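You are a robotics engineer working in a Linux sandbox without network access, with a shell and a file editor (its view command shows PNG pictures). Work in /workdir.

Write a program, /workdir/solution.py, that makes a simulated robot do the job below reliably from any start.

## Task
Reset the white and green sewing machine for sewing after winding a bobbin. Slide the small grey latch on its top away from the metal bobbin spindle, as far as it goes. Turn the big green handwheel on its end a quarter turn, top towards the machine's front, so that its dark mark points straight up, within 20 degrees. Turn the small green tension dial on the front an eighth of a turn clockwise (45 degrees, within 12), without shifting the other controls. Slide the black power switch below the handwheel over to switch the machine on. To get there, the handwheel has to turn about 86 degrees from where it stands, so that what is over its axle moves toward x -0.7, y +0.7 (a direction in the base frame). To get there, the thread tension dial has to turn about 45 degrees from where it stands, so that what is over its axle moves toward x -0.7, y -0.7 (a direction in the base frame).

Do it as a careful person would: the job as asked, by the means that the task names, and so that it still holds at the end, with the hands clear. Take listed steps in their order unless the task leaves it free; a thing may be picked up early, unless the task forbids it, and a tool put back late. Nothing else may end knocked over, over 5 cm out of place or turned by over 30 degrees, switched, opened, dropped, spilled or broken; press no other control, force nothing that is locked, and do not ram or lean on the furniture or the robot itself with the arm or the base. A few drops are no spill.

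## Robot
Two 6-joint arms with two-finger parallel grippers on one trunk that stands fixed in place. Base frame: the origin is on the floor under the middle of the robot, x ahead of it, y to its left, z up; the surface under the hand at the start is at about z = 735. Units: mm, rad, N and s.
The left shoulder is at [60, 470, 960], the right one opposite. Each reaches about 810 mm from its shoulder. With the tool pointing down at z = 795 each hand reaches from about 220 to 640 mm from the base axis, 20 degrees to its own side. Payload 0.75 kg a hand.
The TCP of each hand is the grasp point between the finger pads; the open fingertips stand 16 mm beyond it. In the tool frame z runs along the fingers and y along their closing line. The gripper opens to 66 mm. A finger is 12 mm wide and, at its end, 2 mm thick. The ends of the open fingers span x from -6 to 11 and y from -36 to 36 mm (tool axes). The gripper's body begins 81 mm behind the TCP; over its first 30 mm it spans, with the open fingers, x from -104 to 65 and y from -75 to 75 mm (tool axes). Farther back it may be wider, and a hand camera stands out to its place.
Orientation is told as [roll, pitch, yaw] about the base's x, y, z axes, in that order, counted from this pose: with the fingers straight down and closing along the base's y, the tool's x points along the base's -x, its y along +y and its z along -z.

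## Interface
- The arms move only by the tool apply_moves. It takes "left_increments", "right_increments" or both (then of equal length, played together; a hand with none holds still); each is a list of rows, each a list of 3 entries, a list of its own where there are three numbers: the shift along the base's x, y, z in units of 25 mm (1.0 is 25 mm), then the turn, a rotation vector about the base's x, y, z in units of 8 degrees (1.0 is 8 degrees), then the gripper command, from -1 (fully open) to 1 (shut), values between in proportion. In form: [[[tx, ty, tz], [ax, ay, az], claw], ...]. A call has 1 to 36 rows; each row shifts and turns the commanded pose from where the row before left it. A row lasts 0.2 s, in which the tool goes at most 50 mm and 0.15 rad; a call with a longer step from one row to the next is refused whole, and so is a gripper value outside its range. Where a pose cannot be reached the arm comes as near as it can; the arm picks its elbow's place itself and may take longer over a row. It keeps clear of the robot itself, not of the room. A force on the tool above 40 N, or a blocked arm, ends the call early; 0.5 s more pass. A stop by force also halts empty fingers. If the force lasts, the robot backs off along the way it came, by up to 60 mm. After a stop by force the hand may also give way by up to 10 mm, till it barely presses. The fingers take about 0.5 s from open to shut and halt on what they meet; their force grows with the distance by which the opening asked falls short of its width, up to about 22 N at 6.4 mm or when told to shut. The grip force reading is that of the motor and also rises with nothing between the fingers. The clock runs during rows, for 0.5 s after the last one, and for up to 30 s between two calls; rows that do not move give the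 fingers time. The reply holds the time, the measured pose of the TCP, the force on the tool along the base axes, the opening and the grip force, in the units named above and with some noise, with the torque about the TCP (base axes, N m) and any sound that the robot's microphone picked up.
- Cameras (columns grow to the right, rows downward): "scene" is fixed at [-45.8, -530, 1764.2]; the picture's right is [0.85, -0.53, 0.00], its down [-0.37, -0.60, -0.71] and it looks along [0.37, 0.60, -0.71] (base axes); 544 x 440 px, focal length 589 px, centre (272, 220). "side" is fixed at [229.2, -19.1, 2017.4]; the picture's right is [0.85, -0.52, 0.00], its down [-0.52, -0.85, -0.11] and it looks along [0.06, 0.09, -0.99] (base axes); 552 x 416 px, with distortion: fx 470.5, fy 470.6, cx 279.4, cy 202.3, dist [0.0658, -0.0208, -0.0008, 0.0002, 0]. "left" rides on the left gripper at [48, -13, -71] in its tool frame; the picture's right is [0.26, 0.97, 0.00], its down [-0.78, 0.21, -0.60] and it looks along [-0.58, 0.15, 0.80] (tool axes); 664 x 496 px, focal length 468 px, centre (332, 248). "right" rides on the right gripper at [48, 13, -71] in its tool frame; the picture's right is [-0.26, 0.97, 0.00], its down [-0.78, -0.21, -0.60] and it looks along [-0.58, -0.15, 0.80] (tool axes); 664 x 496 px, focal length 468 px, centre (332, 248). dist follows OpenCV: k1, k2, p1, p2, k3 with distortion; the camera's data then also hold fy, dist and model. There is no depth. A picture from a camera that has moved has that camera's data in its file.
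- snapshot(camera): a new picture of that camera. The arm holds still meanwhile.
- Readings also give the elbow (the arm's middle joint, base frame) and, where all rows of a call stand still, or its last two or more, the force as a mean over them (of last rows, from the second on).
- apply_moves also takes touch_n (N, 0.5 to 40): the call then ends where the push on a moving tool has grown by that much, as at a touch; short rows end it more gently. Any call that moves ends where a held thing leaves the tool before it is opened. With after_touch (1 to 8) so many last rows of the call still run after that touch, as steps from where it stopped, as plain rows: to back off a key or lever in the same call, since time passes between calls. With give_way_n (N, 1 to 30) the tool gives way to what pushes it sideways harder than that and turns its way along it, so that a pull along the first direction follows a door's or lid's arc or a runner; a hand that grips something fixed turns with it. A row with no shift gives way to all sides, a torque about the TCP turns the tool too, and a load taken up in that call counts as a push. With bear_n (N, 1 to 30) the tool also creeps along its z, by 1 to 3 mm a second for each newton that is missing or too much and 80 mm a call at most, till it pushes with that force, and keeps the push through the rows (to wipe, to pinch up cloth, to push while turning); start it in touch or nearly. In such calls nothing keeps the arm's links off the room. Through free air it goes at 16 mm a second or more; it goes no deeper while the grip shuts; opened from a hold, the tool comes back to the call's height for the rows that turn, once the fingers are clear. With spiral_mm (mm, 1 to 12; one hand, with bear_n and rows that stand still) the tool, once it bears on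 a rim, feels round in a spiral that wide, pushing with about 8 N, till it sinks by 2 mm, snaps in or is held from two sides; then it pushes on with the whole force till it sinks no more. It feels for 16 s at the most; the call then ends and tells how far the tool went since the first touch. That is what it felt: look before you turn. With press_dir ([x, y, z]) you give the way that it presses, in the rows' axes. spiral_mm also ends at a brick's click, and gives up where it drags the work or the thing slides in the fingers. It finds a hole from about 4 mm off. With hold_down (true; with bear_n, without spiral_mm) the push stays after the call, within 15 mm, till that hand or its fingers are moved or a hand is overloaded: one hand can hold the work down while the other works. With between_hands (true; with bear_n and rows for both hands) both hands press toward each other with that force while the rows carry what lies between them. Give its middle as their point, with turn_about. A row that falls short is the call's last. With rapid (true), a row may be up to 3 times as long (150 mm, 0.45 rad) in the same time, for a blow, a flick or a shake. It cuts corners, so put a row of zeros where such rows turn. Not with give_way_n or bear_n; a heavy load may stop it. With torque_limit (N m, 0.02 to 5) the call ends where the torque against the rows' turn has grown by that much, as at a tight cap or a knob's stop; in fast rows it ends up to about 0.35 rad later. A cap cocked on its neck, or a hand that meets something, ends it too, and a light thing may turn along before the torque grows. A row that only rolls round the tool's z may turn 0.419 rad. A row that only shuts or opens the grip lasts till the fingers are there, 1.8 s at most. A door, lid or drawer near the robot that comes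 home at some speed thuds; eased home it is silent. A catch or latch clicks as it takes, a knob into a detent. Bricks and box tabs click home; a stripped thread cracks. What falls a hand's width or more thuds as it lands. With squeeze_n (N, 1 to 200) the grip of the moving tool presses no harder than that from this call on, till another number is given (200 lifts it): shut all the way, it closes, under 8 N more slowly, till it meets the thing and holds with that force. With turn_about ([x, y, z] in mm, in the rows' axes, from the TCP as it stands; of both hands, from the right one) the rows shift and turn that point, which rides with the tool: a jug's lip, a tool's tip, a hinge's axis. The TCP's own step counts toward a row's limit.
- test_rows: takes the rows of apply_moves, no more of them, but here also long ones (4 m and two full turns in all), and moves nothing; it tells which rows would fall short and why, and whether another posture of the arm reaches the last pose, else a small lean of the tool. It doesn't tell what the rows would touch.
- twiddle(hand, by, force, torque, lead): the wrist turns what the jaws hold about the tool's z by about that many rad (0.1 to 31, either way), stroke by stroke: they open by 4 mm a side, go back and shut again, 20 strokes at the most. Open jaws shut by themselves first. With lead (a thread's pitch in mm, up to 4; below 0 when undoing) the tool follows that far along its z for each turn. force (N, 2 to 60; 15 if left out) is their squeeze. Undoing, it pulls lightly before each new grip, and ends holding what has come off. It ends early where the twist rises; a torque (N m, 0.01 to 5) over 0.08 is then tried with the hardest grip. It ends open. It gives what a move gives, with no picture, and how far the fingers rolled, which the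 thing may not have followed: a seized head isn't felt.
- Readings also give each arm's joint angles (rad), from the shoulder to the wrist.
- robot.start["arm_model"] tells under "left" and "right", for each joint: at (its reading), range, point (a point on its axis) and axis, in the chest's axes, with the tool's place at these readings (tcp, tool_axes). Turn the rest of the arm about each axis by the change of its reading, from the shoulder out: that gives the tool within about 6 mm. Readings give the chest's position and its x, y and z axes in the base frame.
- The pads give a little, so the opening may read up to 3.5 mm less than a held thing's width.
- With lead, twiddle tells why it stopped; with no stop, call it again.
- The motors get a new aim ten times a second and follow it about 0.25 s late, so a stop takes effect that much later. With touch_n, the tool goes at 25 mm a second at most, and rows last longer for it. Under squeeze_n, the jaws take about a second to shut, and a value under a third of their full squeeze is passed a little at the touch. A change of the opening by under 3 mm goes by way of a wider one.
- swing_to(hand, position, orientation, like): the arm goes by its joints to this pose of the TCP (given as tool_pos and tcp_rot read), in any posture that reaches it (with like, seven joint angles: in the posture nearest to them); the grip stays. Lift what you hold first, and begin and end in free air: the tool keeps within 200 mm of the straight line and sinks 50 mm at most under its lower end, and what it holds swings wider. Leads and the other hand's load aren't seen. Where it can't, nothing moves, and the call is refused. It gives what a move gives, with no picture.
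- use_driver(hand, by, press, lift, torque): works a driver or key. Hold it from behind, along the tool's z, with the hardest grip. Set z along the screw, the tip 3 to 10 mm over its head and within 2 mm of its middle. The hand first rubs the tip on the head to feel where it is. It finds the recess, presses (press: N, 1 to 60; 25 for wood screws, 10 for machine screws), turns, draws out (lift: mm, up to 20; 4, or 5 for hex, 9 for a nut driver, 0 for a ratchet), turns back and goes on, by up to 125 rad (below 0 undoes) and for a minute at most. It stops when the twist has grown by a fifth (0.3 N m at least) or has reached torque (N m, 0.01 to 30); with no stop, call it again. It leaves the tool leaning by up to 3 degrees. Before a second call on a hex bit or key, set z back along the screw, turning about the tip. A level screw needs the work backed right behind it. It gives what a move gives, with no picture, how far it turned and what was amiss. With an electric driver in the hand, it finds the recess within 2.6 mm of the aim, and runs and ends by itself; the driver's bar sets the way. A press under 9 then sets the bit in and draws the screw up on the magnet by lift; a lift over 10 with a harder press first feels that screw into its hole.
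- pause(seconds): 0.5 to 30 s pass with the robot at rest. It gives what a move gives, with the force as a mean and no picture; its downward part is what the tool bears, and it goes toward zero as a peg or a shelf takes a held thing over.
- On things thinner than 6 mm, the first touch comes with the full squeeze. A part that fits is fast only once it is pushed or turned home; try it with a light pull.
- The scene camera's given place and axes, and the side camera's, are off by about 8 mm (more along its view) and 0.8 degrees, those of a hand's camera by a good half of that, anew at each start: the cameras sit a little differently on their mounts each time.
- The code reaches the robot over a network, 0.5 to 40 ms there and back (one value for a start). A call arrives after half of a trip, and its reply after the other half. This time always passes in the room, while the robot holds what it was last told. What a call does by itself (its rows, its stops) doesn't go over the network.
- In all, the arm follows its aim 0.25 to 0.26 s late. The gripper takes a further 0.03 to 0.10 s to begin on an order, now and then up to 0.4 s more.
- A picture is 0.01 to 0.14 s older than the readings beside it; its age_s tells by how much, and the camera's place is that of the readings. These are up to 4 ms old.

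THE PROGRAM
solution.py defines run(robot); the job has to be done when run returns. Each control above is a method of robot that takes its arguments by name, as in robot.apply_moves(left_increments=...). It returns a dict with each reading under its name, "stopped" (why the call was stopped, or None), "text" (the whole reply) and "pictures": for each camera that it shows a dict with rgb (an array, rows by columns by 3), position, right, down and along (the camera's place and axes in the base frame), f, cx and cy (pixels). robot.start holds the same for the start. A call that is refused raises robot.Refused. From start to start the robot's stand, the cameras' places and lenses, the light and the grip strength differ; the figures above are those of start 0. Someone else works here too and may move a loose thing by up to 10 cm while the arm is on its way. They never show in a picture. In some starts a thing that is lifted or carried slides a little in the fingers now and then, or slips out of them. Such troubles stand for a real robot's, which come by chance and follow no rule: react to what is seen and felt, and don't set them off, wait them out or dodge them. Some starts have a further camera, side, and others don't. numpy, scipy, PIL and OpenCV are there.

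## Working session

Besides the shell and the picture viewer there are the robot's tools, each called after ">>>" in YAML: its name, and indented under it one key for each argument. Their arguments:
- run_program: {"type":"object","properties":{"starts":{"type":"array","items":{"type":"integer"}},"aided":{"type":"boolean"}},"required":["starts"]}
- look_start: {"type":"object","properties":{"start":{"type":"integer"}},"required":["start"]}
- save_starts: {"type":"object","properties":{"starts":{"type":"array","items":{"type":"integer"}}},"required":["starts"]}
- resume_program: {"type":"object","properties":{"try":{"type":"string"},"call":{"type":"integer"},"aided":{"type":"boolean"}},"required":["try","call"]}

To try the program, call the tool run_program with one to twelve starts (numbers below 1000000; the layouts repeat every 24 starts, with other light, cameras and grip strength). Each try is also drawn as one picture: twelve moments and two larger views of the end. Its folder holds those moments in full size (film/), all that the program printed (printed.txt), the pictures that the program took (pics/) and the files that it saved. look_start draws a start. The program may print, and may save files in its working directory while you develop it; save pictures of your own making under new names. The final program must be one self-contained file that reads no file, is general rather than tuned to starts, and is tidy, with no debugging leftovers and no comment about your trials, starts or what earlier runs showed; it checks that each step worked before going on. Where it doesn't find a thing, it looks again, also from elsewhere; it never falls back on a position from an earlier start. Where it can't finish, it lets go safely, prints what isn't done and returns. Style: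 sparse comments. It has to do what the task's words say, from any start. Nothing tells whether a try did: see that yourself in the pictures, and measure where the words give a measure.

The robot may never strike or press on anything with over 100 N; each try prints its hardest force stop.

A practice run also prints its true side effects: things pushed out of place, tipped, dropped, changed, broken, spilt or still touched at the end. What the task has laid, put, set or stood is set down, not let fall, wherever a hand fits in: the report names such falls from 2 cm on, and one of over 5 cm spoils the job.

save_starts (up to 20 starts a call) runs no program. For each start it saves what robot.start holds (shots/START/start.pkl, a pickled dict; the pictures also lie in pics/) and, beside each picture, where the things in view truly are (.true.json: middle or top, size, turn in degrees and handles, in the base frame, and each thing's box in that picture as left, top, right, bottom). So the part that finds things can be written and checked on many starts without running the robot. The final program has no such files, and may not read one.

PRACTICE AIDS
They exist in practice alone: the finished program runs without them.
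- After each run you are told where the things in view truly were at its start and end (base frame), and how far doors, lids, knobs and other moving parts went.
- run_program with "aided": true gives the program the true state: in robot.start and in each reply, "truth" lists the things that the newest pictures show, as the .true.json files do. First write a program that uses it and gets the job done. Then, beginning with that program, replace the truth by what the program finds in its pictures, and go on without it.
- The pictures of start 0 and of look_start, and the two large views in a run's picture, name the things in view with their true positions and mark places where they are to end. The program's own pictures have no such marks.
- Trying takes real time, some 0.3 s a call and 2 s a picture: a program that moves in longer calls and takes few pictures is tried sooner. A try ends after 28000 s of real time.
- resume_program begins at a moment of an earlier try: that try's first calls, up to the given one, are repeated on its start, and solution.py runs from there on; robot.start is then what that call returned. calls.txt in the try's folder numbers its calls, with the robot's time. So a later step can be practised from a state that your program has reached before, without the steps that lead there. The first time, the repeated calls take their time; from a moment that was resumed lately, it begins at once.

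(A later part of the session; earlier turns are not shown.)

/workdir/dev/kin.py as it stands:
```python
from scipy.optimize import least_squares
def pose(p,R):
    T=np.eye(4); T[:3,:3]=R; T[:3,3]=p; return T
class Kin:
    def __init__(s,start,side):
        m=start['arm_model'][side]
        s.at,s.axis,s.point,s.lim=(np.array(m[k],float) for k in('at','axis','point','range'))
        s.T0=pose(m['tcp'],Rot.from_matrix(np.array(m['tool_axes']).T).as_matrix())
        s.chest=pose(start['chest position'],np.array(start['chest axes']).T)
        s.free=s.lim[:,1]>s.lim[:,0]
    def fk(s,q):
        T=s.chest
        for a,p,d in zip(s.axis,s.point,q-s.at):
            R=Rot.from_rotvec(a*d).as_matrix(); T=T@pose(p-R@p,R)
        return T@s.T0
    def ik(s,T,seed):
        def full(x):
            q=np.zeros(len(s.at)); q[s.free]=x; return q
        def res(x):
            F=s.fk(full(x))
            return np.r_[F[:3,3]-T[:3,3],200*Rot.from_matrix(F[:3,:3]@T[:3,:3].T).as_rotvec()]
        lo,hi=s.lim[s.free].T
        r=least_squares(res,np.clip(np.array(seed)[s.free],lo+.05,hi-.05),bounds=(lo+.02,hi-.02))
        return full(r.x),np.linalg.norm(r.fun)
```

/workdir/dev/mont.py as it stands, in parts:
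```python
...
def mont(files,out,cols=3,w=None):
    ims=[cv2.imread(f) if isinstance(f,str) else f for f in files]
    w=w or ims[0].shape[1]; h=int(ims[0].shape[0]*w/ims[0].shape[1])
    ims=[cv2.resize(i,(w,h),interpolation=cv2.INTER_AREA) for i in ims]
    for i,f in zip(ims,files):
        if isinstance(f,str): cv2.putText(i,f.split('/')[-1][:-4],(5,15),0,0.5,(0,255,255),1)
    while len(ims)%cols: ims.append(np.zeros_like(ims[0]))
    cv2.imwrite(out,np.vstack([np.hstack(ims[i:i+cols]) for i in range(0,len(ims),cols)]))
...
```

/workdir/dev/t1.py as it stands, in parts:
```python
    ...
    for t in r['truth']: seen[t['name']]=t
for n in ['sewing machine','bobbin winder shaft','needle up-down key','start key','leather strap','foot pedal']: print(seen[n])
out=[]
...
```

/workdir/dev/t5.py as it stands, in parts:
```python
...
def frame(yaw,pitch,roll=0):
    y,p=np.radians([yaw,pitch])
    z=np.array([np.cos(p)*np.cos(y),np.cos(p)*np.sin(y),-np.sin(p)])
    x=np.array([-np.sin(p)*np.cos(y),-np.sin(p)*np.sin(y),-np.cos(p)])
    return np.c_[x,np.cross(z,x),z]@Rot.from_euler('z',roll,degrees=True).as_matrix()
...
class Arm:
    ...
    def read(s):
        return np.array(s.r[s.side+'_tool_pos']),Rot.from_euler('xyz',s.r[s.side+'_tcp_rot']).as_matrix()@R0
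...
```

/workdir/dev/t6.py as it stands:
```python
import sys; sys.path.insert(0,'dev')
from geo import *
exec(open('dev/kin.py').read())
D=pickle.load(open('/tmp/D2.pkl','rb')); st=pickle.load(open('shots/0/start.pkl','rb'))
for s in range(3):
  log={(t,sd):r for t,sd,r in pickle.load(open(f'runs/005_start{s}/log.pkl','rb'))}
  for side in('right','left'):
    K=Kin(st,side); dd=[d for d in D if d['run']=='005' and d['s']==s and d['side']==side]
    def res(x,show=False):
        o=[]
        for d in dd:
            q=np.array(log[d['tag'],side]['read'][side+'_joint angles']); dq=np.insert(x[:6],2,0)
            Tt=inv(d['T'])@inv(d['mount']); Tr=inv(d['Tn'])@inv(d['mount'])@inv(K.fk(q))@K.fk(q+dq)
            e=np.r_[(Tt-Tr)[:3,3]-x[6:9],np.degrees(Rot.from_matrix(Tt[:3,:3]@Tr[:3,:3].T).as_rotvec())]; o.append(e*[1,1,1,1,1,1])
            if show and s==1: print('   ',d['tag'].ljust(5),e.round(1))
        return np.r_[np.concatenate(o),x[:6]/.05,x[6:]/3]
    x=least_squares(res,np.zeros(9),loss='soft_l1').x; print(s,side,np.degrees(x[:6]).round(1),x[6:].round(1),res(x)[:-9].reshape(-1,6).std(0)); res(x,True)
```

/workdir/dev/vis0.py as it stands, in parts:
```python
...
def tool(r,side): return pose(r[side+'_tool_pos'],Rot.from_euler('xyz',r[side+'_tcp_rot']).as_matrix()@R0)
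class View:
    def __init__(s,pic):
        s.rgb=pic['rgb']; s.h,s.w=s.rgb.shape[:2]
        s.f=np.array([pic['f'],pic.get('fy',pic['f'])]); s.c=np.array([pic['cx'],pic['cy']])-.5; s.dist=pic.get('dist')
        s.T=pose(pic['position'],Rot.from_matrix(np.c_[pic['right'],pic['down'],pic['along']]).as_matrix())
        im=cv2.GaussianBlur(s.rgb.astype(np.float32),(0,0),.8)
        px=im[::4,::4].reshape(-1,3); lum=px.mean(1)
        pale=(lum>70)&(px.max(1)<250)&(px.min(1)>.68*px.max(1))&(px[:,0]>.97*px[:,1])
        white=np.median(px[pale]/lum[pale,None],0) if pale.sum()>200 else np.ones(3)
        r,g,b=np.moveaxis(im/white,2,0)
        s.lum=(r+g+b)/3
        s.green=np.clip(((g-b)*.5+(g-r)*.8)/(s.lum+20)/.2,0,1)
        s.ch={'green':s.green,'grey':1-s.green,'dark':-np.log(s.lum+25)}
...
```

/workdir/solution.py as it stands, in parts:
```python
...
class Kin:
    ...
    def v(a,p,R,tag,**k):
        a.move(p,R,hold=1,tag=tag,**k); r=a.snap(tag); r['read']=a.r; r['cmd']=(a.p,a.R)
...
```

View /workdir/pics/a.png

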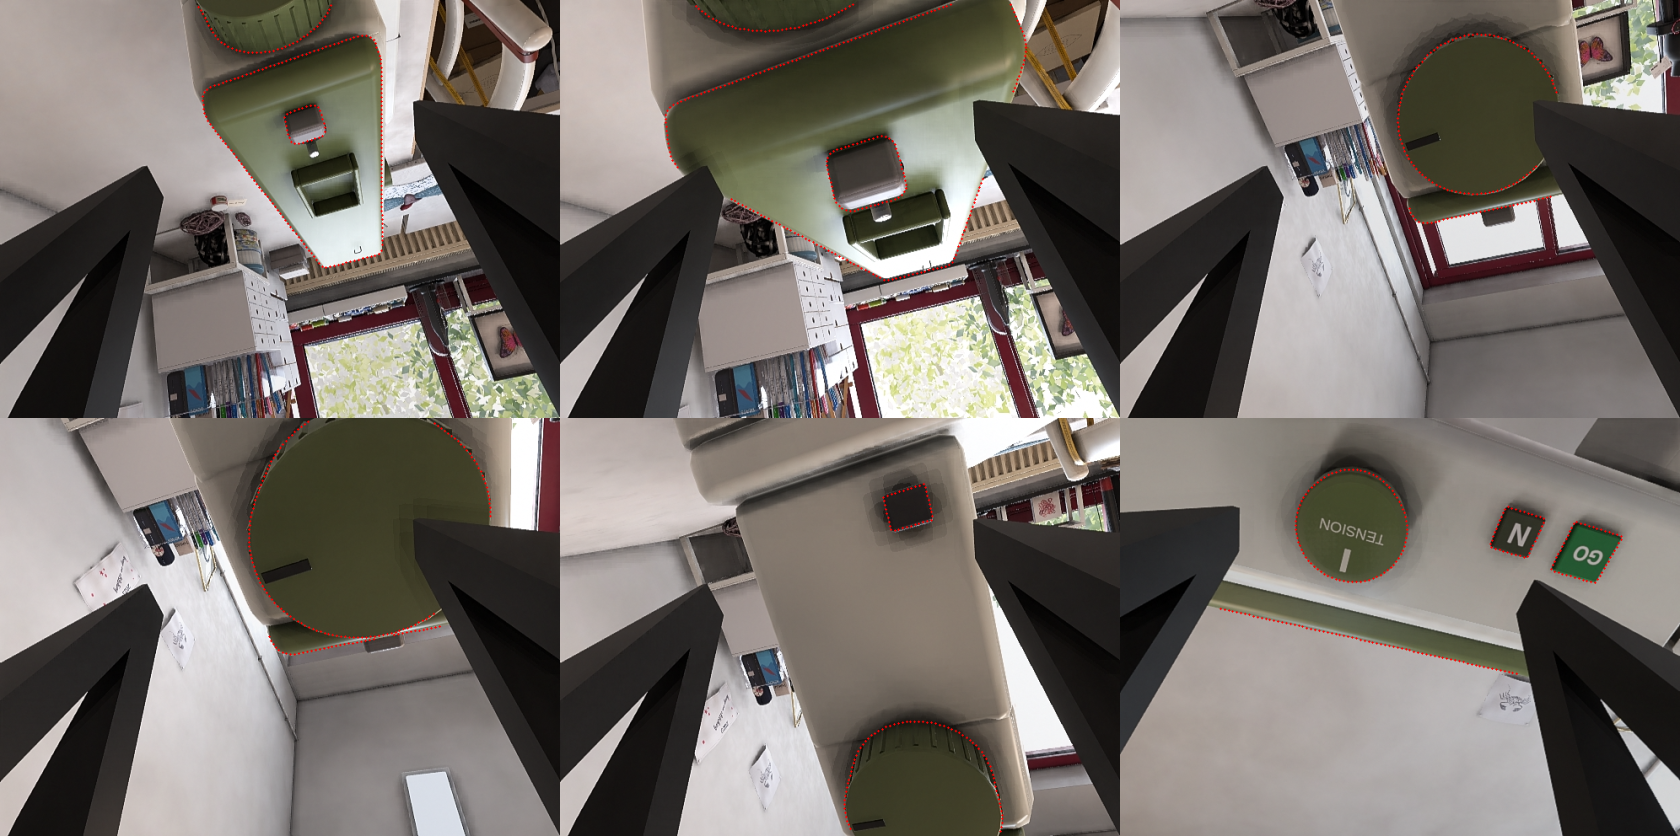

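```bash
cd /workdir; sed -i 's/if show and s==1: print(\(.*\),e.round(1))/if show and s!=1 and side=="right": print(\1,e.round(1),np.degrees(q[4:]).round(0))/' dev/t6.py; python3 dev/t6.py
```

```text
0 right [-0.6  0.5  0.   0.3  0.8 -4.7] [-0.1  0.8  1.2] [0.71 2.82 0.51 1.13 0.95 0.87]
    far   [ 0.3 -0.3  0.7 -0.3  0.5  0.5] [-5. 67. 10.]
    la1   [-0.4 -0.5 -0.5 -0.4 -0.   0.6] [-5. 59. 10.]
    la2   [ 0.1 -0.2 -0.4 -0.2  0.2  0.6] [-6. 47. 10.]
    la3   [ 0.8  0.1 -0.  -0.4  0.5  0.6] [-6. 44. 10.]
    la4   [-0.8  0.5 -0.6 -0.6 -3.3 -0.1] [-6. 43. 10.]
    wh1   [-1.8 -0.2  0.2 -0.3  0.5 -0.4] [ 15. -53.  -7.]
    wh2   [-0.2 -1.1  0.4 -0.4  0.3 -0.1] [ 12. -66.  -5.]
    wh3   [ 0.4 -1.2 -0.9 -0.8 -0.4 -0. ] [ 11. -63.  -5.]
    wh4   [ 0.5  1.3  0.  -0.2 -0.1 -0.9] [ 11. -63.  40.]
    wh5   [ 0.4 -1.3  0.9  0.5  0.1 -1. ] [ 11. -63. -50.]
    sw1   [ 0.3  6.1  0.1  1.7 -0.  -1.9] [ 18. -55.  -6.]
    sw2   [ 0.4  8.4 -0.2  3.4 -0.6 -0.3] [ 17. -51.  -6.]
    sw3   [-1.   0.3  0.5  1.   0.3 -2.1] [ 16. -49.  -6.]
0 left [ 0.3 -1.2  1.  -1.7  1.5  1. ] [ 0.9 -9.7 -5.2] [0.2  0.34 2.74 0.87 0.34 0.14]
1 right [-1.2  0.2 -0.2  2.9  0.9  1.2] [-0.1 -0.8  1.1] [0.78 1.08 0.49 0.2  0.33 0.6 ]
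1 left [-0.4 -0.7  0.3  0.5  1.   1.8] [ 0.7 -4.  -5.1] [0.34 0.53 3.12 0.82 0.13 0.18]
2 right [-1.3  1.  -0.9  3.   1.4 -4.8] [-1.4 -1.6  2.2] [0.94 4.22 0.56 2.03 1.45 1.22]
    far   [ 0.5 -0.9 -0.  -0.4  0.3  1.4] [ 1. 67. -1.]
    la1   [-0.1 -1.3 -0.7 -0.3 -0.2  1.4] [ 0. 62. -0.]
    la2   [ 1.1 -0.8  0.1 -0.7  0.2  1.4] [ 0. 50.  0.]
    la3   [-1.7  2.9 -0.8 -2.8 -4.1 -1.8] [ 0. 48. -0.]
    la4   [-0.4  1.7  0.6 -2.7 -3.  -1.4] [ 0. 48. -0.]
    wh1   [-1.5 -0.2  0.5 -0.7  0.5 -0.7] [  0. -49.  -0.]
    wh2   [ 0.5 -1.8 -0.  -1.  -0.  -0.3] [  0. -60.   0.]
    wh3   [ 1.5 -1.8 -0.1 -1.2 -0.5 -0.3] [  0. -58.  -0.]
    wh4   [0.4 0.2 0.6 2.6 1.4 0.4] [ -0. -57.  45.]
    wh5   [ 0.8 -1.3  0.2  0.1 -0.2 -1.3] [ -0. -57. -45.]
    sw1   [-0.2 10.4 -0.2  3.3 -0.2 -1. ] [  6. -48.  -3.]
    sw2   [-0.4 11.4 -0.9  4.  -0.4 -0.1] [  6. -44.  -3.]
    sw3   [-1.2  0.9  1.1  1.3  0.7 -2.6] [  6. -42.  -3.]
2 left [-1.  -1.1  0.9  1.9  0.2  2.2] [ 0.5 -4.  -5.2] [0.18 0.56 3.01 0.79 0.21 0.22]
```

```bash
cd /workdir; cat > dev/p1_vision.py <<'E'
"""Reset the sewing machine: bobbin latch, handwheel, tension dial, power switch.

A fixed camera finds the machine roughly. Each hand then fits an outline model of it to
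its own pictures and steers by that fit, since the joints alone are not exact enough.

Machine frame (mm): origin on the handwheel's axis under the latch, x along the machine
away from the wheel, y towards the front, z up.
"""
import itertools

import cv2
import numpy as np
from numpy.linalg import inv, norm
from scipy.ndimage import map_coordinates
from scipy.optimize import least_squares
from scipy.spatial.transform import Rotation as Rot

TABLE_Z = 735
AXLE_HEIGHT = 222
TOOL_DOWN = np.diag([-1., 1., -1.])
FULL_GAP = 66
TIP = np.array([2., 0., 16.])

LATCH = np.array([0., 0., 70.])
LATCH_TRAVEL = np.array([-7., 0., 0.])
WHEEL_FACE = np.array([-46.5, 0., 0.])
DIAL_FACE = np.array([254., 68., 3.8])
SWITCH = np.array([-24.7, 26., -136.])
SWITCH_TRAVEL = np.array([0., 0., 10.])


class Setback(Exception):
    """A step did not go as it should."""


# ---------------------------------------------------------------- geometry

def pose(position, rotation):
    T = np.eye(4)
    T[:3, :3], T[:3, 3] = rotation, position
    return T


def nudge(twist):
    return pose(twist[:3], Rot.from_rotvec(twist[3:6]).as_matrix())


def twist_of(T):
    return np.r_[T[:3, 3], Rot.from_matrix(T[:3, :3]).as_rotvec()]


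def carry(T, points):
    return points @ T[:3, :3].T + T[:3, 3]


def spread(mm, degrees):
    return np.diag(np.r_[[mm] * 3, [np.radians(degrees)] * 3] ** 2)


def aim(tip, heading, dip, roll=0.):
    """Tool pose with the fingertips at `tip`, pointing along `heading` and `dip` degrees down."""
    R = Rot.from_euler('ZYZ', [heading, 90 + dip, roll], degrees=True).as_matrix()
    return pose(np.asarray(tip, float) - R @ TIP, R)


def block(centre, half, radius, flat_foot=False):
    a = np.radians(np.arange(0, 91, 18))
    octant = np.array([(np.cos(p) * np.cos(e), np.sin(p) * np.cos(e), np.sin(e))
                       for p in a for e in a[:-1]] + [(0, 0, 1)])
    corners = []
    for sign in itertools.product((-1, 1), repeat=3):
        points = np.array(half) - radius + octant * radius
        if flat_foot and sign[2] < 0:
            points[:, 2] = half[2]
        corners.append(points * sign)
    return np.vstack(corners) + centre


def drum(face, axis, length, radius, chamfer):
    t = np.linspace(0, 2 * np.pi, 48, endpoint=False)
    ring = np.outer(np.cos(t), [0, 0, 1]) + np.outer(np.sin(t), np.cross(axis, [0, 0, 1]))
    levels = ((0, radius - chamfer), (chamfer, radius), (length, radius))
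    return np.vstack([face + np.multiply(axis, depth) + ring * r for depth, r in levels])


def fingers(gap, back):
    """Both fingers from their tips to `back` along the tool's z."""
    k = (16 - back) / 36
    tip = [(x, y, 16) for x in (-3, 7) for y in (.1, 1.7)]
    root = [(x, y, back) for x in (-3 - 12.3 * k, 7 + 7.3 * k) for y in (.1 + 3.2 * k, 1.7 + 15.4 * k)]
    one = np.array(tip + root) + [0, gap / 2, 0]
    return {'finger+': (one, 'dark'), 'finger-': (one * [1, -1, 1], 'dark')}


# Convex parts, each with the shade that sets it off from what is around it.
PARTS = {
    'cover': (block([202.6, -2.4, 52.45], [222.9, 48.5, 9.65], 9.6, True), 'green'),
    'wheel': (drum(WHEEL_FACE, [1, 0, 0], 23.7, 36.3, 1.3), 'green'),
    'latch': (block(LATCH, [5.6, 9.9, 8.6], 3.8), 'grey'),
    'switch': (block(SWITCH, [4.3, 8.7, 7.2], .7), 'dark'),
    'dial': (drum(DIAL_FACE, [0, -1, 0], 11, 18.3, .5), 'green'),
    'needle key': (block([313.8, 56.5, -9], [7.7, 1.5, 7.8], .7), 'dark'),
    'start key': (block([343.8, 56.5, -9], [9.9, 1.5, 10], .7), 'green'),
}


def parts(*names, **shifts):
    return {name: (PARTS[name][0] + shifts.get(name, 0), PARTS[name][1]) for name in names}


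# ---------------------------------------------------------------- pictures

class View:
    def __init__(self, picture):
        self.size = np.array(picture['rgb'].shape[1::-1])
        self.focal = np.array([picture['f'], picture.get('fy', picture['f'])])
        self.centre = np.array([picture['cx'], picture['cy']]) - .5
        self.dist = picture.get('dist')
        axes = np.c_[picture['right'], picture['down'], picture['along']]
        self.camera = pose(picture['position'], Rot.from_matrix(axes).as_matrix())
        self.hidden = np.zeros(self.size[::-1], np.float32)

        image = cv2.GaussianBlur(picture['rgb'].astype(np.float32), (0, 0), .8)
        some = image[::4, ::4].reshape(-1, 3)
        level, top = some.mean(1), some.max(1)
        pale = (level > 60) & (top < 250) & (some.min(1) > .68 * top) & (some[:, 0] > .9 * some[:, 1])
        white = np.median(some[pale] / level[pale, None], 0) if pale.sum() > 200 else 1.
        r, g, b = np.moveaxis(image / white, 2, 0)
        self.light = (r + g + b) / 3
        green = np.clip((2.5 * (g - b) + 4 * (g - r)) / (self.light + 20), 0, 1)
        self.shade = {'green': green, 'grey': 1 - green, 'dark': -np.log(self.light + 25)}

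    def project(self, points):
        p = points[..., :2] / np.maximum(points[..., 2:], 1.)
        if self.dist is not None:
            k1, k2, p1, p2, k3 = self.dist
            x, y = p[..., 0], p[..., 1]
            r2 = np.minimum(x * x + y * y, 1.)
            k = 1 + r2 * (k1 + r2 * (k2 + r2 * k3))
            p = np.stack([x * k + 2 * p1 * x * y + p2 * (r2 + 2 * x * x),
                          y * k + 2 * p2 * x * y + p1 * (r2 + 2 * y * y)], -1)
        return p * self.focal + self.centre

    def sample(self, image, pixels):
        return map_coordinates(image, [pixels[..., 1], pixels[..., 0]], order=1, mode='nearest')

    def shows(self, pixels):
        return ((pixels > 4) & (pixels < self.size - 5)).all(-1) & (self.sample(self.hidden, pixels) < .5)

    def hide(self, T, shapes):
        mask = np.zeros(self.size[::-1], np.uint8)
        for points, _ in shapes.values():
            pixels = np.round(self.project(carry(T, points))).astype(np.int32)
            cv2.fillConvexPoly(mask, cv2.convexHull(pixels), 1)
        self.hidden = cv2.dilate(mask, np.ones((15, 15), np.uint8)).astype(np.float32)

    def outlines(self, T, shapes, step=5):
        """Model points, pixels and outward normals along the visible outline of each shape."""
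        found, hulls = {}, {}
        for name, (points, _) in shapes.items():
            local = carry(T, points)
            if local[:, 2].min() < 5:
                continue
            flat = self.project(local)
            hull = cv2.convexHull(flat.astype(np.float32), returnPoints=False)[:, 0]
            hulls[name] = flat[hull].astype(np.float32)
            sides = np.roll(flat[hull], -1, 0) - flat[hull]
            lengths = norm(sides, axis=1)
            run = np.r_[0, np.cumsum(lengths)]
            at = np.arange(step / 2, min(run[-1], 8000), step)
            k = np.searchsorted(run, at) - 1
            i, j, t = hull[k], np.roll(hull, -1)[k], (at - run[k]) / lengths[k]
            t = (t * local[i, 2] / (t * local[i, 2] + (1 - t) * local[j, 2]))[:, None]
            model = points[i] * (1 - t) + points[j] * t
            normals = np.c_[sides[k, 1], -sides[k, 0]] / lengths[k, None]
            found[name] = model, self.project(carry(T, model)), normals
        for name, (model, pixels, normals) in list(found.items()):
            keep = self.shows(pixels)
            foot = shapes[name][0][:, 2].min()
            if name.startswith('finger'):
                keep &= model[:, 2] > foot + 3
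            if name == 'cover':
                if inv(T)[2, 3] < foot + 25:
                    keep &= model[:, 2] > foot + 6
                for other in set(hulls) - {name}:
                    keep[keep] = [cv2.pointPolygonTest(hulls[other], tuple(p), True) < -3 for p in pixels[keep]]
            found[name] = model[keep], pixels[keep], normals[keep]
        return {name: outline for name, outline in found.items() if len(outline[0])}

    def edges(self, shade, pixels, normals, reach):
        """Distance along each normal to the best edge within reach; nan where there is none."""
        s = np.arange(-reach - 2, reach + 2.1, .5)
        line = pixels[:, None] + s[:, None] * normals[:, None]
        value, light = self.sample(self.shade[shade], line), self.sample(self.light, line)
        drop = (value[:, :-8] - value[:, 8:] + value[:, 2:-6] - value[:, 6:-2]) / 2
        s = s[4:-4]
        score = np.maximum(drop, 0) * (np.abs(light[:, 3:-5] - light[:, 5:-3]) + 3) ** .7
        score *= np.exp(-.5 * (s / reach) ** 2)
        row, k = np.arange(len(score)), np.clip(score.argmax(1), 1, len(s) - 2)
        a, b, c = score[row, k - 1], score[row, k], score[row, k + 1]
        offset = s[k] + np.clip(.25 * (a - c) / np.minimum(a - 2 * b + c, -1e-9), -.5, .5)
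        return np.where(drop[row, k] > .22, offset, np.nan)

    def agreement(self, T, shapes):
        """For each shape, how many outline points lie on an edge and how many there are."""
        counts = {name: (0, 0) for name in shapes}
        for name, (_, pixels, normals) in self.outlines(T, shapes).items():
            offset = self.edges(shapes[name][1], pixels, normals, 4)
            counts[name] = (np.abs(offset) < 1.6).sum(), len(offset)
        return counts

    def guesses(self, T, shapes, span, count=3):
        """Small turns of the camera that bring the outlines onto likely places."""
        outlines = self.outlines(T, shapes, 7)
        if not outlines:
            return []
        grid = np.arange(-span, span + 1, 3.)
        shifts = np.stack(np.meshgrid(grid, grid), -1)
        score = np.zeros(shifts.shape[:2], np.float32)
        for name, (_, pixels, normals) in outlines.items():
            soft = cv2.GaussianBlur(self.shade[shapes[name][1]], (0, 0), 3)
            p = pixels + shifts[:, :, None]
            drop = np.clip(self.sample(soft, p - 5 * normals) - self.sample(soft, p + 5 * normals), 0, .7)
            score += (drop * self.shows(p)).sum(-1) / len(pixels) ** .5
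        peaks = score == cv2.dilate(score, np.ones((7, 7), np.uint8))
        middle = np.vstack([outline[1] for outline in outlines.values()]).mean(0)
        turns = []
        for shift in shifts[peaks][np.argsort(-score[peaks])[:count]]:
            a, b = (np.r_[(p - self.centre) / self.focal, 1] for p in (middle, middle + shift))
            turns.append(np.r_[0, 0, 0, np.cross(a, b) / norm(a) / norm(b)])
        return turns

    def refine(self, T, shapes, prior, twist, reaches):
        information = inv(prior)
        for reach in reaches:
            rows = []
            for name, (model, pixels, normals) in self.outlines(nudge(twist) @ T, shapes).items():
                offset = self.edges(shapes[name][1], pixels, normals, reach)
                rows.append(np.c_[model, pixels + offset[:, None] * normals, normals][np.isfinite(offset)])
            if not sum(map(len, rows)):
                break
            model, pixels, normals = np.split(np.vstack(rows), [3, 5], 1)

            def miss(x):
                return ((self.project(carry(nudge(x) @ T, model)) - pixels) * normals).sum(1)

            scale = max(reach / 3, .8)
            for _ in range(5):
                r = miss(twist)
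                J = np.array([miss(twist + e) - r for e in np.eye(6) * 1e-5]).T / 1e-5
                weighted = J.T * (.15 / (scale ** 2 + r ** 2))
                information = weighted @ J + inv(prior)
                twist = twist - np.linalg.solve(information, weighted @ r + inv(prior) @ twist)
        return twist, inv(information)

    def fit(self, T, shapes, prior, span, reaches=(16, 12, 8, 5, 3, 3)):
        """Best correction to the model's pose T in the camera, with its covariance and agreement."""
        best = None
        for start in [np.zeros(6)] + self.guesses(T, shapes, span):
            twist, covariance = self.refine(T, shapes, prior, start, reaches)
            counts = self.agreement(nudge(twist) @ T, shapes)
            score = sum(good - .3 * total for good, total in counts.values()) - .3 * twist @ inv(prior) @ twist
            if best is None or score > best[0]:
                best = score, twist, covariance, counts
        return best[1:]

    def slide(self, T, name, travel):
        """How far a sliding part stands along its travel, from 0 to 1."""
        shade, best = PARTS[name][1], (.4, None)
        for share in np.arange(-.3, 1.31, .025):
            outline = self.outlines(T, parts(name, **{name: share * travel}), 3).get(name)
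            if outline and len(outline[0]) > 15:
                offset = self.edges(shade, outline[1], outline[2], 4)
                score = np.nansum(1 / (1 + (offset / 2) ** 2)) / len(offset)
                if score > best[0]:
                    best = score, share
        return best[1]

    def mark(self, T, face, towards, radii, sign):
        """Angle of a light (sign 1) or dark radial mark on a round face, from upright to `towards`."""
        angles = np.arange(-180, 180)
        rays = np.outer(np.cos(np.radians(angles)), [0, 0, 1]) + np.outer(np.sin(np.radians(angles)), towards)
        pixels = self.project(carry(T, face + rays[:, None] * np.linspace(*radii, 16)[:, None]))
        seen = self.shows(pixels).all(1)
        if seen.sum() < 90:
            return None
        value = sign * np.log(self.sample(self.light, pixels) + 10)
        value -= np.median(value[seen], 0)
        bar = np.where(seen, np.percentile(value, 15, 1), 0)
        near = (bar.argmax() + np.arange(-14, 15)) % 360
        weight = np.maximum(bar[near] - bar.max() / 2, 0)
        if bar.max() < .12 or not seen[near[weight > 0]].all():
            return None
        return wrap(angles[bar.argmax()] + np.average(np.arange(-14, 15), weights=weight))


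def wrap(degrees):
    return (degrees + 180) % 360 - 180


def matches(counts, name, least=.5):
    good, total = counts[name]
    return good >= 8 and good >= least * total


def upright(x, y, heading):
    return pose([x, y, TABLE_Z + AXLE_HEIGHT], Rot.from_euler('z', heading).as_matrix())


def candidates(view, count=4):
    """Places on the table where the green in a picture looks like the cover and the wheel."""
    cell = 8
    x, y = np.meshgrid(np.arange(0, 1100, cell), np.arange(-800, 800, cell), indexing='ij')
    layers = []
    for height in (57, 0):
        local = carry(inv(view.camera), np.stack([x, y, x * 0 + TABLE_Z + AXLE_HEIGHT + height], -1))
        pixels = view.project(local)
        green = np.minimum(2 * view.sample(view.shade['green'], pixels), 1)
        layers.append((green * (view.shows(pixels) & (local[..., 2] > 50))).astype(np.float32))
    dx, dy = np.meshgrid(*[np.arange(-60, 61) * cell] * 2, indexing='ij')
    found = []
    for heading in np.radians(np.arange(0, 360, 4)):
        along = dx * np.cos(heading) + dy * np.sin(heading)
        across = np.abs(dy * np.cos(heading) - dx * np.sin(heading))
        cover = (along > -20) & (along < 425) & (across < 48)
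        around = (along > -50) & (along < 455) & (across < 85) & ~cover
        wheel = (along > -48) & (along < -24) & (across < 32)
        beside = (along > -75) & (along < -24) & (across < 60) & ~wheel
        score = sum(weight * cv2.filter2D(layer, -1, (inner / inner.sum() - outer / outer.sum()).astype(np.float32),
                                          borderType=cv2.BORDER_CONSTANT)
                    for layer, inner, outer, weight in zip(layers, (cover, wheel), (around, beside), (1, .25)))
        k = score.argmax()
        found.append((score.flat[k], x.flat[k], y.flat[k], heading))
    chosen = []
    for score, *place in sorted(found, reverse=True):
        if score > .2 and all(abs(wrap(np.degrees(place[2] - other[2]))) > 15 for other in chosen):
            chosen.append(place)
    return [upright(*place) for place in chosen[:count]]


def find_machine(view):
    """Pose of the machine in the base frame from one wide picture, or None."""
    shapes = parts('cover', 'wheel', 'dial')
    best = (0, None)
    for place in candidates(view):
        T = inv(view.camera) @ place
        on_table = np.array([twist_of(T @ nudge(e * 1e-3) @ inv(T)) / 1e-3 for e in np.eye(6)[[0, 1, 5]]]).T
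        prior = on_table @ np.diag([30., 30., .06]) ** 2 @ on_table.T + spread(5, .6)
        twist, _, counts = view.fit(T, shapes, prior, 15, (8, 6, 4, 3, 3))
        score = sum(good for good, _ in counts.values())
        if score > best[0] and matches(counts, 'cover', .4) and matches(counts, 'wheel', .3):
            step = np.diag([30., 30., .06]) ** 2 @ on_table.T @ inv(prior) @ twist
            best = score, place @ nudge([step[0], step[1], 0, 0, 0, step[2]])
    return best[1]
E
cat > dev/t7.py <<'E'
exec(open('dev/p1_vision.py').read())
import pickle,json,time,sys
np.set_printoptions(precision=1,suppress=True,linewidth=200)
E=[]
for s in range(int(sys.argv[1]),int(sys.argv[2])):
    d=pickle.load(open(f'shots/{s}/start.pkl','rb'))
    L=[t for c in('scene','side') if c in d['pictures'] for t in json.load(open(f'shots/{s}/pics/000_{c}.true.json'))['things'] if t['name']=='bobbin winder latch'][0]['centre']
    for c in('scene','side'):
        if c not in d['pictures']: continue
        t=time.time(); M=find_machine(View(d['pictures'][c])); t=time.time()-t
        if M is None: print(s,c,'NONE'); continue
        e=np.r_[M[:2,3]-L[:2],np.degrees(np.arctan2(M[1,0],M[0,0]))-45]; E.append(e)
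        if norm(e[:2])>30 or abs(e[2])>2.5: print(s,c,e)
print(len(E),np.mean(E,0),np.std(E,0),t)
E
python3 dev/t7.py 0 40
```

```text
80 [-0.4 -1.1 -0. ] [7.6 7.  0.4] 1.7834498882293701
```

```bash
cd /workdir; cat > dev/p2_hand.py <<'E'


# ---------------------------------------------------------------- arms

class Hand:
    """One arm, with a running estimate of where its tool truly is relative to the machine.

    The estimate's state: six joint offsets, the machine's x, y, z and heading, and a
    leftover twist of the tool.
    """

    JOINT_DOUBT = np.radians([.8, .8, .8, 2.5, 1.5, 3.5])
    MACHINE_DOUBT = np.array([12, 12, 5, .02])
    LEFTOVER_DOUBT = np.array([3, 3, 3, .01, .01, .01])

    def __init__(self, robot, side):
        self.robot, self.side, self.reply = robot, side, robot.start
        model = robot.start['arm_model'][side]
        limits = np.array(model['range'])
        self.moving = limits[:, 1] > limits[:, 0]
        self.limits = limits[self.moving]
        self.zero, self.axes, self.pivots = (np.array(model[k])[self.moving] for k in ('at', 'axis', 'point'))
        self.flange = pose(model['tcp'], Rot.from_matrix(np.transpose(model['tool_axes'])).as_matrix())
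        self.chest = pose(robot.start['chest position'], np.transpose(robot.start['chest axes']))
        self.home = self.read(), self.joints()
        self.claw = -1.
        first = View(robot.start['pictures'][side])
        self.given_mount = self.mount = inv(self.read()) @ first.camera
        self.backdrop, self.calibrated = robot.start['pictures'][side]['rgb'], False
        self.machine = self.state = self.doubt = None

    def read(self):
        turn = Rot.from_euler('xyz', self.reply[self.side + '_tcp_rot']).as_matrix()
        return pose(self.reply[self.side + '_tool_pos'], turn @ TOOL_DOWN)

    def joints(self):
        return np.array(self.reply[self.side + '_joint angles'])[self.moving]

    def gap(self):
        return self.reply[self.side + '_finger_gap']

    def forward(self, joints):
        T = self.chest
        for axis, pivot, angle in zip(self.axes, self.pivots, joints - self.zero):
            R = Rot.from_rotvec(axis * angle).as_matrix()
            T = T @ pose(pivot - R @ pivot, R)
        return T @ self.flange

    def inverse(self, T, seed):
        low, high = self.limits.T
        solved = least_squares(lambda q: twist_of(inv(T) @ self.forward(q)) * [1, 1, 1, 200, 200, 200],
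                               np.clip(seed, low + .1, high - .1), bounds=(low + .05, high - .05))
        if norm(solved.fun) > 5:
            raise Setback('the machine is out of reach')
        return solved.x

    def believe(self, machine):
        self.machine, self.state = machine, np.zeros(16)
        self.doubt = np.diag(np.r_[self.JOINT_DOUBT, self.MACHINE_DOUBT, self.LEFTOVER_DOUBT] ** 2)

    def loosen(self, amount):
        growth = np.r_[self.JOINT_DOUBT, np.zeros(4), 2 * self.LEFTOVER_DOUBT] * amount
        self.doubt = self.doubt + np.diag(growth ** 2)

    def corrected(self, reading, joints, state):
        machine = self.machine @ nudge(np.r_[state[6:9], 0, 0, state[9]])
        return inv(machine) @ reading @ inv(self.forward(joints)) @ self.forward(joints + state[:6]) @ nudge(state[10:])

    def where(self):
        """The tool's true pose in the machine frame."""
        return self.corrected(self.read(), self.joints(), self.state)

    def tip(self):
        return carry(self.where(), TIP)

    def calibrate(self, picture):
        """Find the camera's true place on the hand from the outline of the open fingers."""
        self.backdrop = np.maximum(self.backdrop, picture['rgb'])
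        view, shapes = View({**picture, 'rgb': self.backdrop}), fingers(FULL_GAP, -20)
        twist, _, counts = view.fit(inv(self.given_mount), shapes, spread(5, .35), 45, (35, 25, 15, 8, 4, 3))
        if not all(matches(counts, name, .75) for name in shapes):
            raise Setback('the %s camera does not show its fingers well' % self.side)
        self.mount, self.calibrated = self.given_mount @ inv(nudge(twist)), True

    def look(self, shapes, *needed):
        """Take a picture and correct the estimate by it. Gives the view and the machine's pose in it."""
        picture = self.robot.snapshot(camera=self.side)['pictures'][self.side]
        if not self.calibrated:
            self.calibrate(picture)
        view = View(picture)
        view.hide(inv(self.mount), fingers(max(self.gap(), 0), -60))
        self.loosen(.12)

        def seen(state):
            return inv(self.corrected(self.read(), self.joints(), state) @ self.mount)

        T = seen(self.state)
        J = np.array([twist_of(seen(self.state + e) @ inv(T)) for e in np.eye(16) * 1e-5]).T / 1e-5
        prior = J @ self.doubt @ J.T
        middle = carry(T, shapes[needed[0]][0].mean(0))
        ray = np.c_[np.eye(3), np.cross(np.eye(3), middle).T][:2]
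        span = np.clip(3.5 * view.focal[0] * np.trace(ray @ prior @ ray.T) ** .5 / norm(middle), 30, 150)
        twist, covariance, counts = view.fit(T, shapes, prior, span)
        for name in needed:
            if not matches(counts, name):
                raise Setback('the %s is not seen where it should be' % name)
        gain = self.doubt @ J.T @ inv(prior)
        self.doubt = self.doubt - gain @ (prior - covariance) @ gain.T
        self.state = self.state + gain @ twist
        T = nudge(twist) @ T
        self.state[10:] = twist_of(nudge(self.state[10:]) @ inv(self.where()) @ inv(self.mount @ T))
        return view, T

    def force(self):
        """Force on the tool in the machine's axes, joint friction included."""
        return self.machine[:3, :3].T @ self.reply[self.side + '_wrist_force']

    def shift(self, move, turn=(0, 0, 0), rows=1, rest=0, **options):
        """Change the commanded pose by `move` (mm) and `turn` (rad), both in the base frame."""
        rows = int(max(rows, np.ceil(norm(move) / 30), np.ceil(norm(turn) / .12)))
        plan = [[list(np.divide(move, 25 * rows)), list(np.degrees(turn) / (8 * rows)), self.claw]] * rows
        plan += [[[0, 0, 0], [0, 0, 0], self.claw]] * rest
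        for k in range(0, len(plan), 36):
            self.reply = self.robot.apply_moves(**{self.side + '_increments': plan[k:k + 36]}, **options)
            if self.reply['stopped']:
                raise Setback('the %s arm was stopped: %s' % (self.side, self.reply['stopped']))

    def way_to(self, goal):
        now = self.read()
        then = now @ inv(self.where()) @ goal
        return then[:3, 3] - now[:3, 3], Rot.from_matrix(then[:3, :3] @ now[:3, :3].T).as_rotvec()

    def go(self, goal, within=3., tries=12):
        """Move to a pose in the machine frame, adding to the command until joint friction is overcome."""
        for _ in range(tries):
            move, turn = self.way_to(goal)
            if norm(move) < within and norm(turn) < within / 80:
                return True
            self.shift(move, turn, rows=2)
        return False

    def swing(self, goal, wrist):
        """Go by the joints to a pose, with the wrist bent down (1) or up (-1)."""
        seed = np.r_[self.joints()[:3], 0, .8 * wrist, 0]
        target = self.read() @ inv(self.where()) @ goal
        for _ in range(2):
            seed = self.inverse(target, seed)
            target = target @ inv(self.corrected(target, seed, self.state)) @ goal
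        self.swing_to(target, seed)

    def swing_to(self, target, joints):
        like = np.zeros(len(self.moving))
        like[self.moving] = joints
        turn = Rot.from_matrix(target[:3, :3] @ TOOL_DOWN).as_euler('xyz')
        self.reply = self.robot.swing_to(hand=self.side, position=list(target[:3, 3]),
                                         orientation=list(turn), like=list(like))
        if self.reply['stopped']:
            raise Setback('the %s arm was stopped: %s' % (self.side, self.reply['stopped']))
        self.loosen(.5)

    def open(self, gap=FULL_GAP):
        self.claw = 1 - 2 * gap / FULL_GAP
        self.shift((0, 0, 0), rest=3)

    def roll(self, degrees, rate=4, **options):
        self.shift((0, 0, 0), self.read()[:3, 2] * np.radians(degrees), rows=np.ceil(abs(degrees) / rate), **options)
E
cat > dev/replay.py <<'E'
exec(open('dev/p1_vision.py').read()); exec(open('dev/p2_hand.py').read())
import pickle,json,time,sys
sys.path.insert(0,'dev'); from mont import mont
np.set_printoptions(precision=1,suppress=True,linewidth=200)
def draw(view,rgb,T,shapes):
    im=cv2.cvtColor(rgb,cv2.COLOR_RGB2BGR)
    for o in view.outlines(T,shapes).values():
        for p in o[1]: cv2.circle(im,tuple(np.round(p).astype(int).tolist()),1,(0,0,255),-1)
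    return im
class R:
    def snapshot(s,camera): return s.r
if __name__=='__main__':
  ims=[]
  for s in range(3):
    rb=R(); rb.start=pickle.load(open(f'shots/{s}/start.pkl','rb'))
    M=find_machine(View(rb.start['pictures']['scene'])); H={k:Hand(rb,k) for k in('left','right')}
    for h in H.values(): h.believe(M)
    for tag,side,r in pickle.load(open(f'runs/005_start{s}/log.pkl','rb')):
        if tag in('open','half','scene'): continue
        h=H[side]; h.reply=r['read']; rb.r=r
        sh,need={'fa':(('cover','wheel','latch','switch'),'wheel'),'la':(('cover','wheel','latch'),'latch'),'wh':(('cover','wheel'),'wheel'),'sw':(('wheel','switch'),'switch'),'df':(('cover','dial','needle key','start key'),'dial'),'di':(('cover','dial','needle key','start key'),'dial')}[tag[:2]]
        if tag in('wh1','di1'): h.loosen(.5)
        a=h.where(); t=time.time()
        try: v,T=h.look(parts(*sh),need)
        except Setback as e: print(s,tag,e); continue
        b=h.where(); ex=''
        if need=='latch': ex=v.slide(T,'latch',LATCH_TRAVEL)
        if need=='switch': ex=v.slide(T,'switch',SWITCH_TRAVEL)
        if need=='wheel': ex=v.mark(T,WHEEL_FACE,[0,1,0],(21,32),-1)
        if need=='dial': ex=v.mark(T,DIAL_FACE,[-1,0,0],(8,13),1)
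        print(s,tag.ljust(5),(b-a)[:3,3],np.degrees(Rot.from_matrix(b[:3,:3]@a[:3,:3].T).as_rotvec()),' '.join(f'{g}/{n}' for g,n in v.agreement(T,parts(*sh)).values()),ex if ex is None else round(ex,2))
        if s==2 and tag in('la3','la4','sw1','sw2'): ims.append(draw(v,r['pictures'][side]['rgb'],T,parts(*sh)))
    for h in H.values(): print(np.degrees(h.state[:6]),h.state[6:9],h.state[10:13],np.degrees(h.state[13:]))
  mont(ims,'pics/a.png',2,664)
E
time python3 dev/replay.py
```

```text
0 far   [ 4.4 -8.8 -3.5] [-2.7  1.6  4.1] 84/111 72/72 19/21 0/0 -86.96
0 la1   [ 0.3 -1.2 -0.6] [-0.2 -0.  -0.1] 136/162 36/39 29/31 -0.02
0 la2   [ 0.8 -0.3 -0.2] [-0. -0. -0.] 142/181 0/0 37/43 0.05
0 la3   [ 0.7 -0.1  0.1] [-0.1  0.1 -0. ] 142/205 27/28 28/55 0.23
0 la4 the latch is not seen where it should be
0 wh1   [-3.4 -3.9 -0.1] [-0.1  0.  -1.1] 29/45 83/115 -85.84
0 wh2   [ 1.2 -0.4 -0.3] [-0.2 -0.2  0. ] 29/50 85/131 -85.59
0 wh3   [ 0.8  0.  -0.2] [-0.2 -0.4 -0. ] 35/50 88/155 -85.68
0 wh4   [-0.1  0.6  0.5] [-0.2 -0.2  0.2] 29/36 81/121 -85.87
0 wh5   [ 0.5 -0.6 -0. ] [ 0.3  0.  -0.2] 34/41 106/170 -86.06
0 sw1   [ 0.8 -0.7  0.3] [-0.   0.1 -0.1] 53/68 26/36 -0.02
0 sw2   [0.6 0.1 0.5] [0.  0.1 0. ] 37/39 40/43 0.0
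0 sw3   [-0.8  0.   0.2] [0.  0.2 0. ] 0/0 48/48 0.0
0 dfar  [  4.4  -2.8 -12.9] [ 0.1 -1.2  1. ] 141/142 38/38 16/16 19/20 -1.64
0 di1   [ 6.4 -8.4  2. ] [ 0.8 -0.7  0.4] 55/64 58/60 30/30 38/38 -0.03
0 di2   [-0.2 -0.9  1. ] [0.6 0.2 0.1] 60/60 52/71 35/35 44/44 -0.82
0 di3   [-0.3 -0.4  0.7] [0.4 0.3 0.1] 64/64 69/82 30/30 34/34 -1.22
0 di4   [-0.4 -0.5  1.2] [ 0.1 -0.1  0.6] 0/0 75/84 30/30 34/34 -1.72
[-0.  -0.5  0.4 -1.2  1.2  0.7] [-1.2  5.5  3.1] [-0.1  0.2  8.2] [-0.2  0.2 -0.1]
[-0.5  0.   0.2  0.6  0.9 -5.3] [-8.6  5.7  1. ] [ 0.9 -0.3 -1.3] [ 0.1  0.5 -0.2]
1 far   [-8.8 -7.7  0.4] [ 3.7  1.2 -2.4] 94/110 70/70 19/21 5/5 -86.17
1 la1   [-0.6 -3.3 -1.4] [-0.2 -0.1  0. ] 144/160 38/42 29/30 0.0
1 la2   [ 0.6 -0.5 -0.1] [-0.1 -0.  -0. ] 145/176 25/26 33/41 0.05
1 la3   [ 0.3 -0.  -0. ] [ 0.   0.1 -0.1] 143/196 39/42 30/52 -0.07
1 la4 the latch is not seen where it should be
1 wh1   [-2.3 -3.1 -0.1] [-0.2  0.2 -1.1] 33/38 71/101 -86.04
1 wh2   [ 0.8 -0.1  0.3] [-0.1 -0.2 -0.1] 33/38 67/98 -85.72
1 wh3   [ 0.7  0.  -0.6] [-0.2 -0.3 -0. ] 37/44 72/120 -85.94
1 wh4   [-0.2 -0.1  0.7] [-0.  -0.2  0.3] 28/28 84/97 -85.85
1 wh5   [ 0.5  0.1 -0.1] [-0.1 -0.2 -0.2] 31/41 94/134 -86.1
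1 sw1   [0.8 0.7 0.1] [ 0.3  0.1 -0. ] 58/73 31/37 -0.02
1 sw2   [ 0.3 -0.2  0.4] [ 0.1  0.1 -0. ] 38/43 43/43 0.0
1 sw3   [-0.7  0.4  0.1] [0.  0.2 0.1] 0/0 49/49 0.0
1 dfar  [-6.2 -9.8 -9.9] [-1.5  1.3  1. ] 152/154 40/40 17/17 21/21 -1.36
1 di1   [  6.3 -10.1   3.5] [ 0.6 -0.4  1.7] 65/65 70/70 33/33 41/41 -1.12
1 di2   [0.5 0.4 0.5] [ 0.6 -0.2 -0.4] 74/74 58/84 39/39 48/48 -0.81
1 di3   [-0.1 -0.1  0.7] [ 0.5  0.3 -0. ] 79/79 78/97 35/35 40/40 -1.22
1 di4   [-2.1 -0.5  1.2] [ 0.1 -0.3  0.4] 0/0 77/107 36/36 39/39 -0.95
[ 0.2 -0.4  0.2  1.   1.   1.5] [1.6 7.5 2.6] [-0.  -0.1  8. ] [-0.2  0.2 -0.1]
[-1.  -0.1 -0.1  3.1  0.6  1.2] [ 5.  11.3  1.5] [ 1.4  0.5 -1.5] [0.2 0.6 0. ]
2 far   [-12.2  -9.1  -1.2] [0.2 1.7 4.7] 85/108 70/70 20/20 10/10 -86.06
2 la1   [-0.7 -4.  -1.3] [-0.2 -0.2  0. ] 134/154 44/47 27/29 -0.07
2 la2   [ 1.1 -1.  -0.6] [-0.2  0.1 -0.2] 151/181 33/34 34/39 0.05
2 la3   [ 0.2 -0.5  0.3] [ 0.   0.1 -0.1] 141/189 48/50 31/50 0.1
2 la4   [0.2 0.3 0.1] [-0.   0.1  0. ] 115/196 50/52 31/56 0.1
2 wh1   [-3.2 -3.  -0.4] [-0.3 -0.  -1.1] 37/39 59/94 -85.91
2 wh2   [ 1.3 -0.1 -0.8] [-0.1 -0.4  0. ] 38/39 63/120 -86.0
2 wh3   [ 0.9 -0.3 -0.2] [-0.1 -0.3 -0.1] 22/28 85/135 -86.33
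2 wh4   [-0.2 -0.6  1. ] [-0.1 -0.2  0.2] 23/23 83/105 -86.28
2 wh5   [ 0.5  0.4 -0.4] [ 0.  -0.1 -0.2] 22/35 109/137 -86.08
2 sw1   [1.  0.5 0.1] [ 0.3  0.1 -0.1] 50/66 29/35 -0.02
2 sw2   [0.3 0.2 0.4] [0.1 0.2 0. ] 38/39 39/41 0.0
2 sw3   [-0.8 -0.1 -0.4] [0.  0.2 0. ] 0/0 41/47 0.0
2 dfar  [-11.4  -4.5  -8.3] [-2.6  2.4  2.2] 159/160 39/39 17/17 21/21 -1.17
2 di1   [ 5.6 -8.   3.8] [ 0.4 -0.4  2.1] 62/65 59/61 33/33 40/40 -1.04
2 di2   [ 0.4 -0.2  0.9] [ 0.6 -0.1 -0.2] 66/66 67/81 37/37 45/45 -0.85
2 di3   [ 0.3 -0.1  0.6] [0.5 0.2 0.1] 69/69 86/93 41/42 51/51 -1.01
2 di4   [-2.5 -0.5  0.1] [ 0.1 -0.2  0.5] 0/0 77/88 35/35 38/38 -0.88
[-0.1 -0.6  0.5  2.7  0.4  1.7] [3.6 3.3 2.5] [ 0.  -0.4  7.8] [-0.4 -0.   0. ]
[-0.9 -0.1 -0.1  3.2  1.4 -5.9] [ 6.1 13.1  2.2] [ 1.2  0.1 -2. ] [ 0.   0.5 -0.2]
real	0m30.544s
user	0m29.841s
sys	0m0.614s
```

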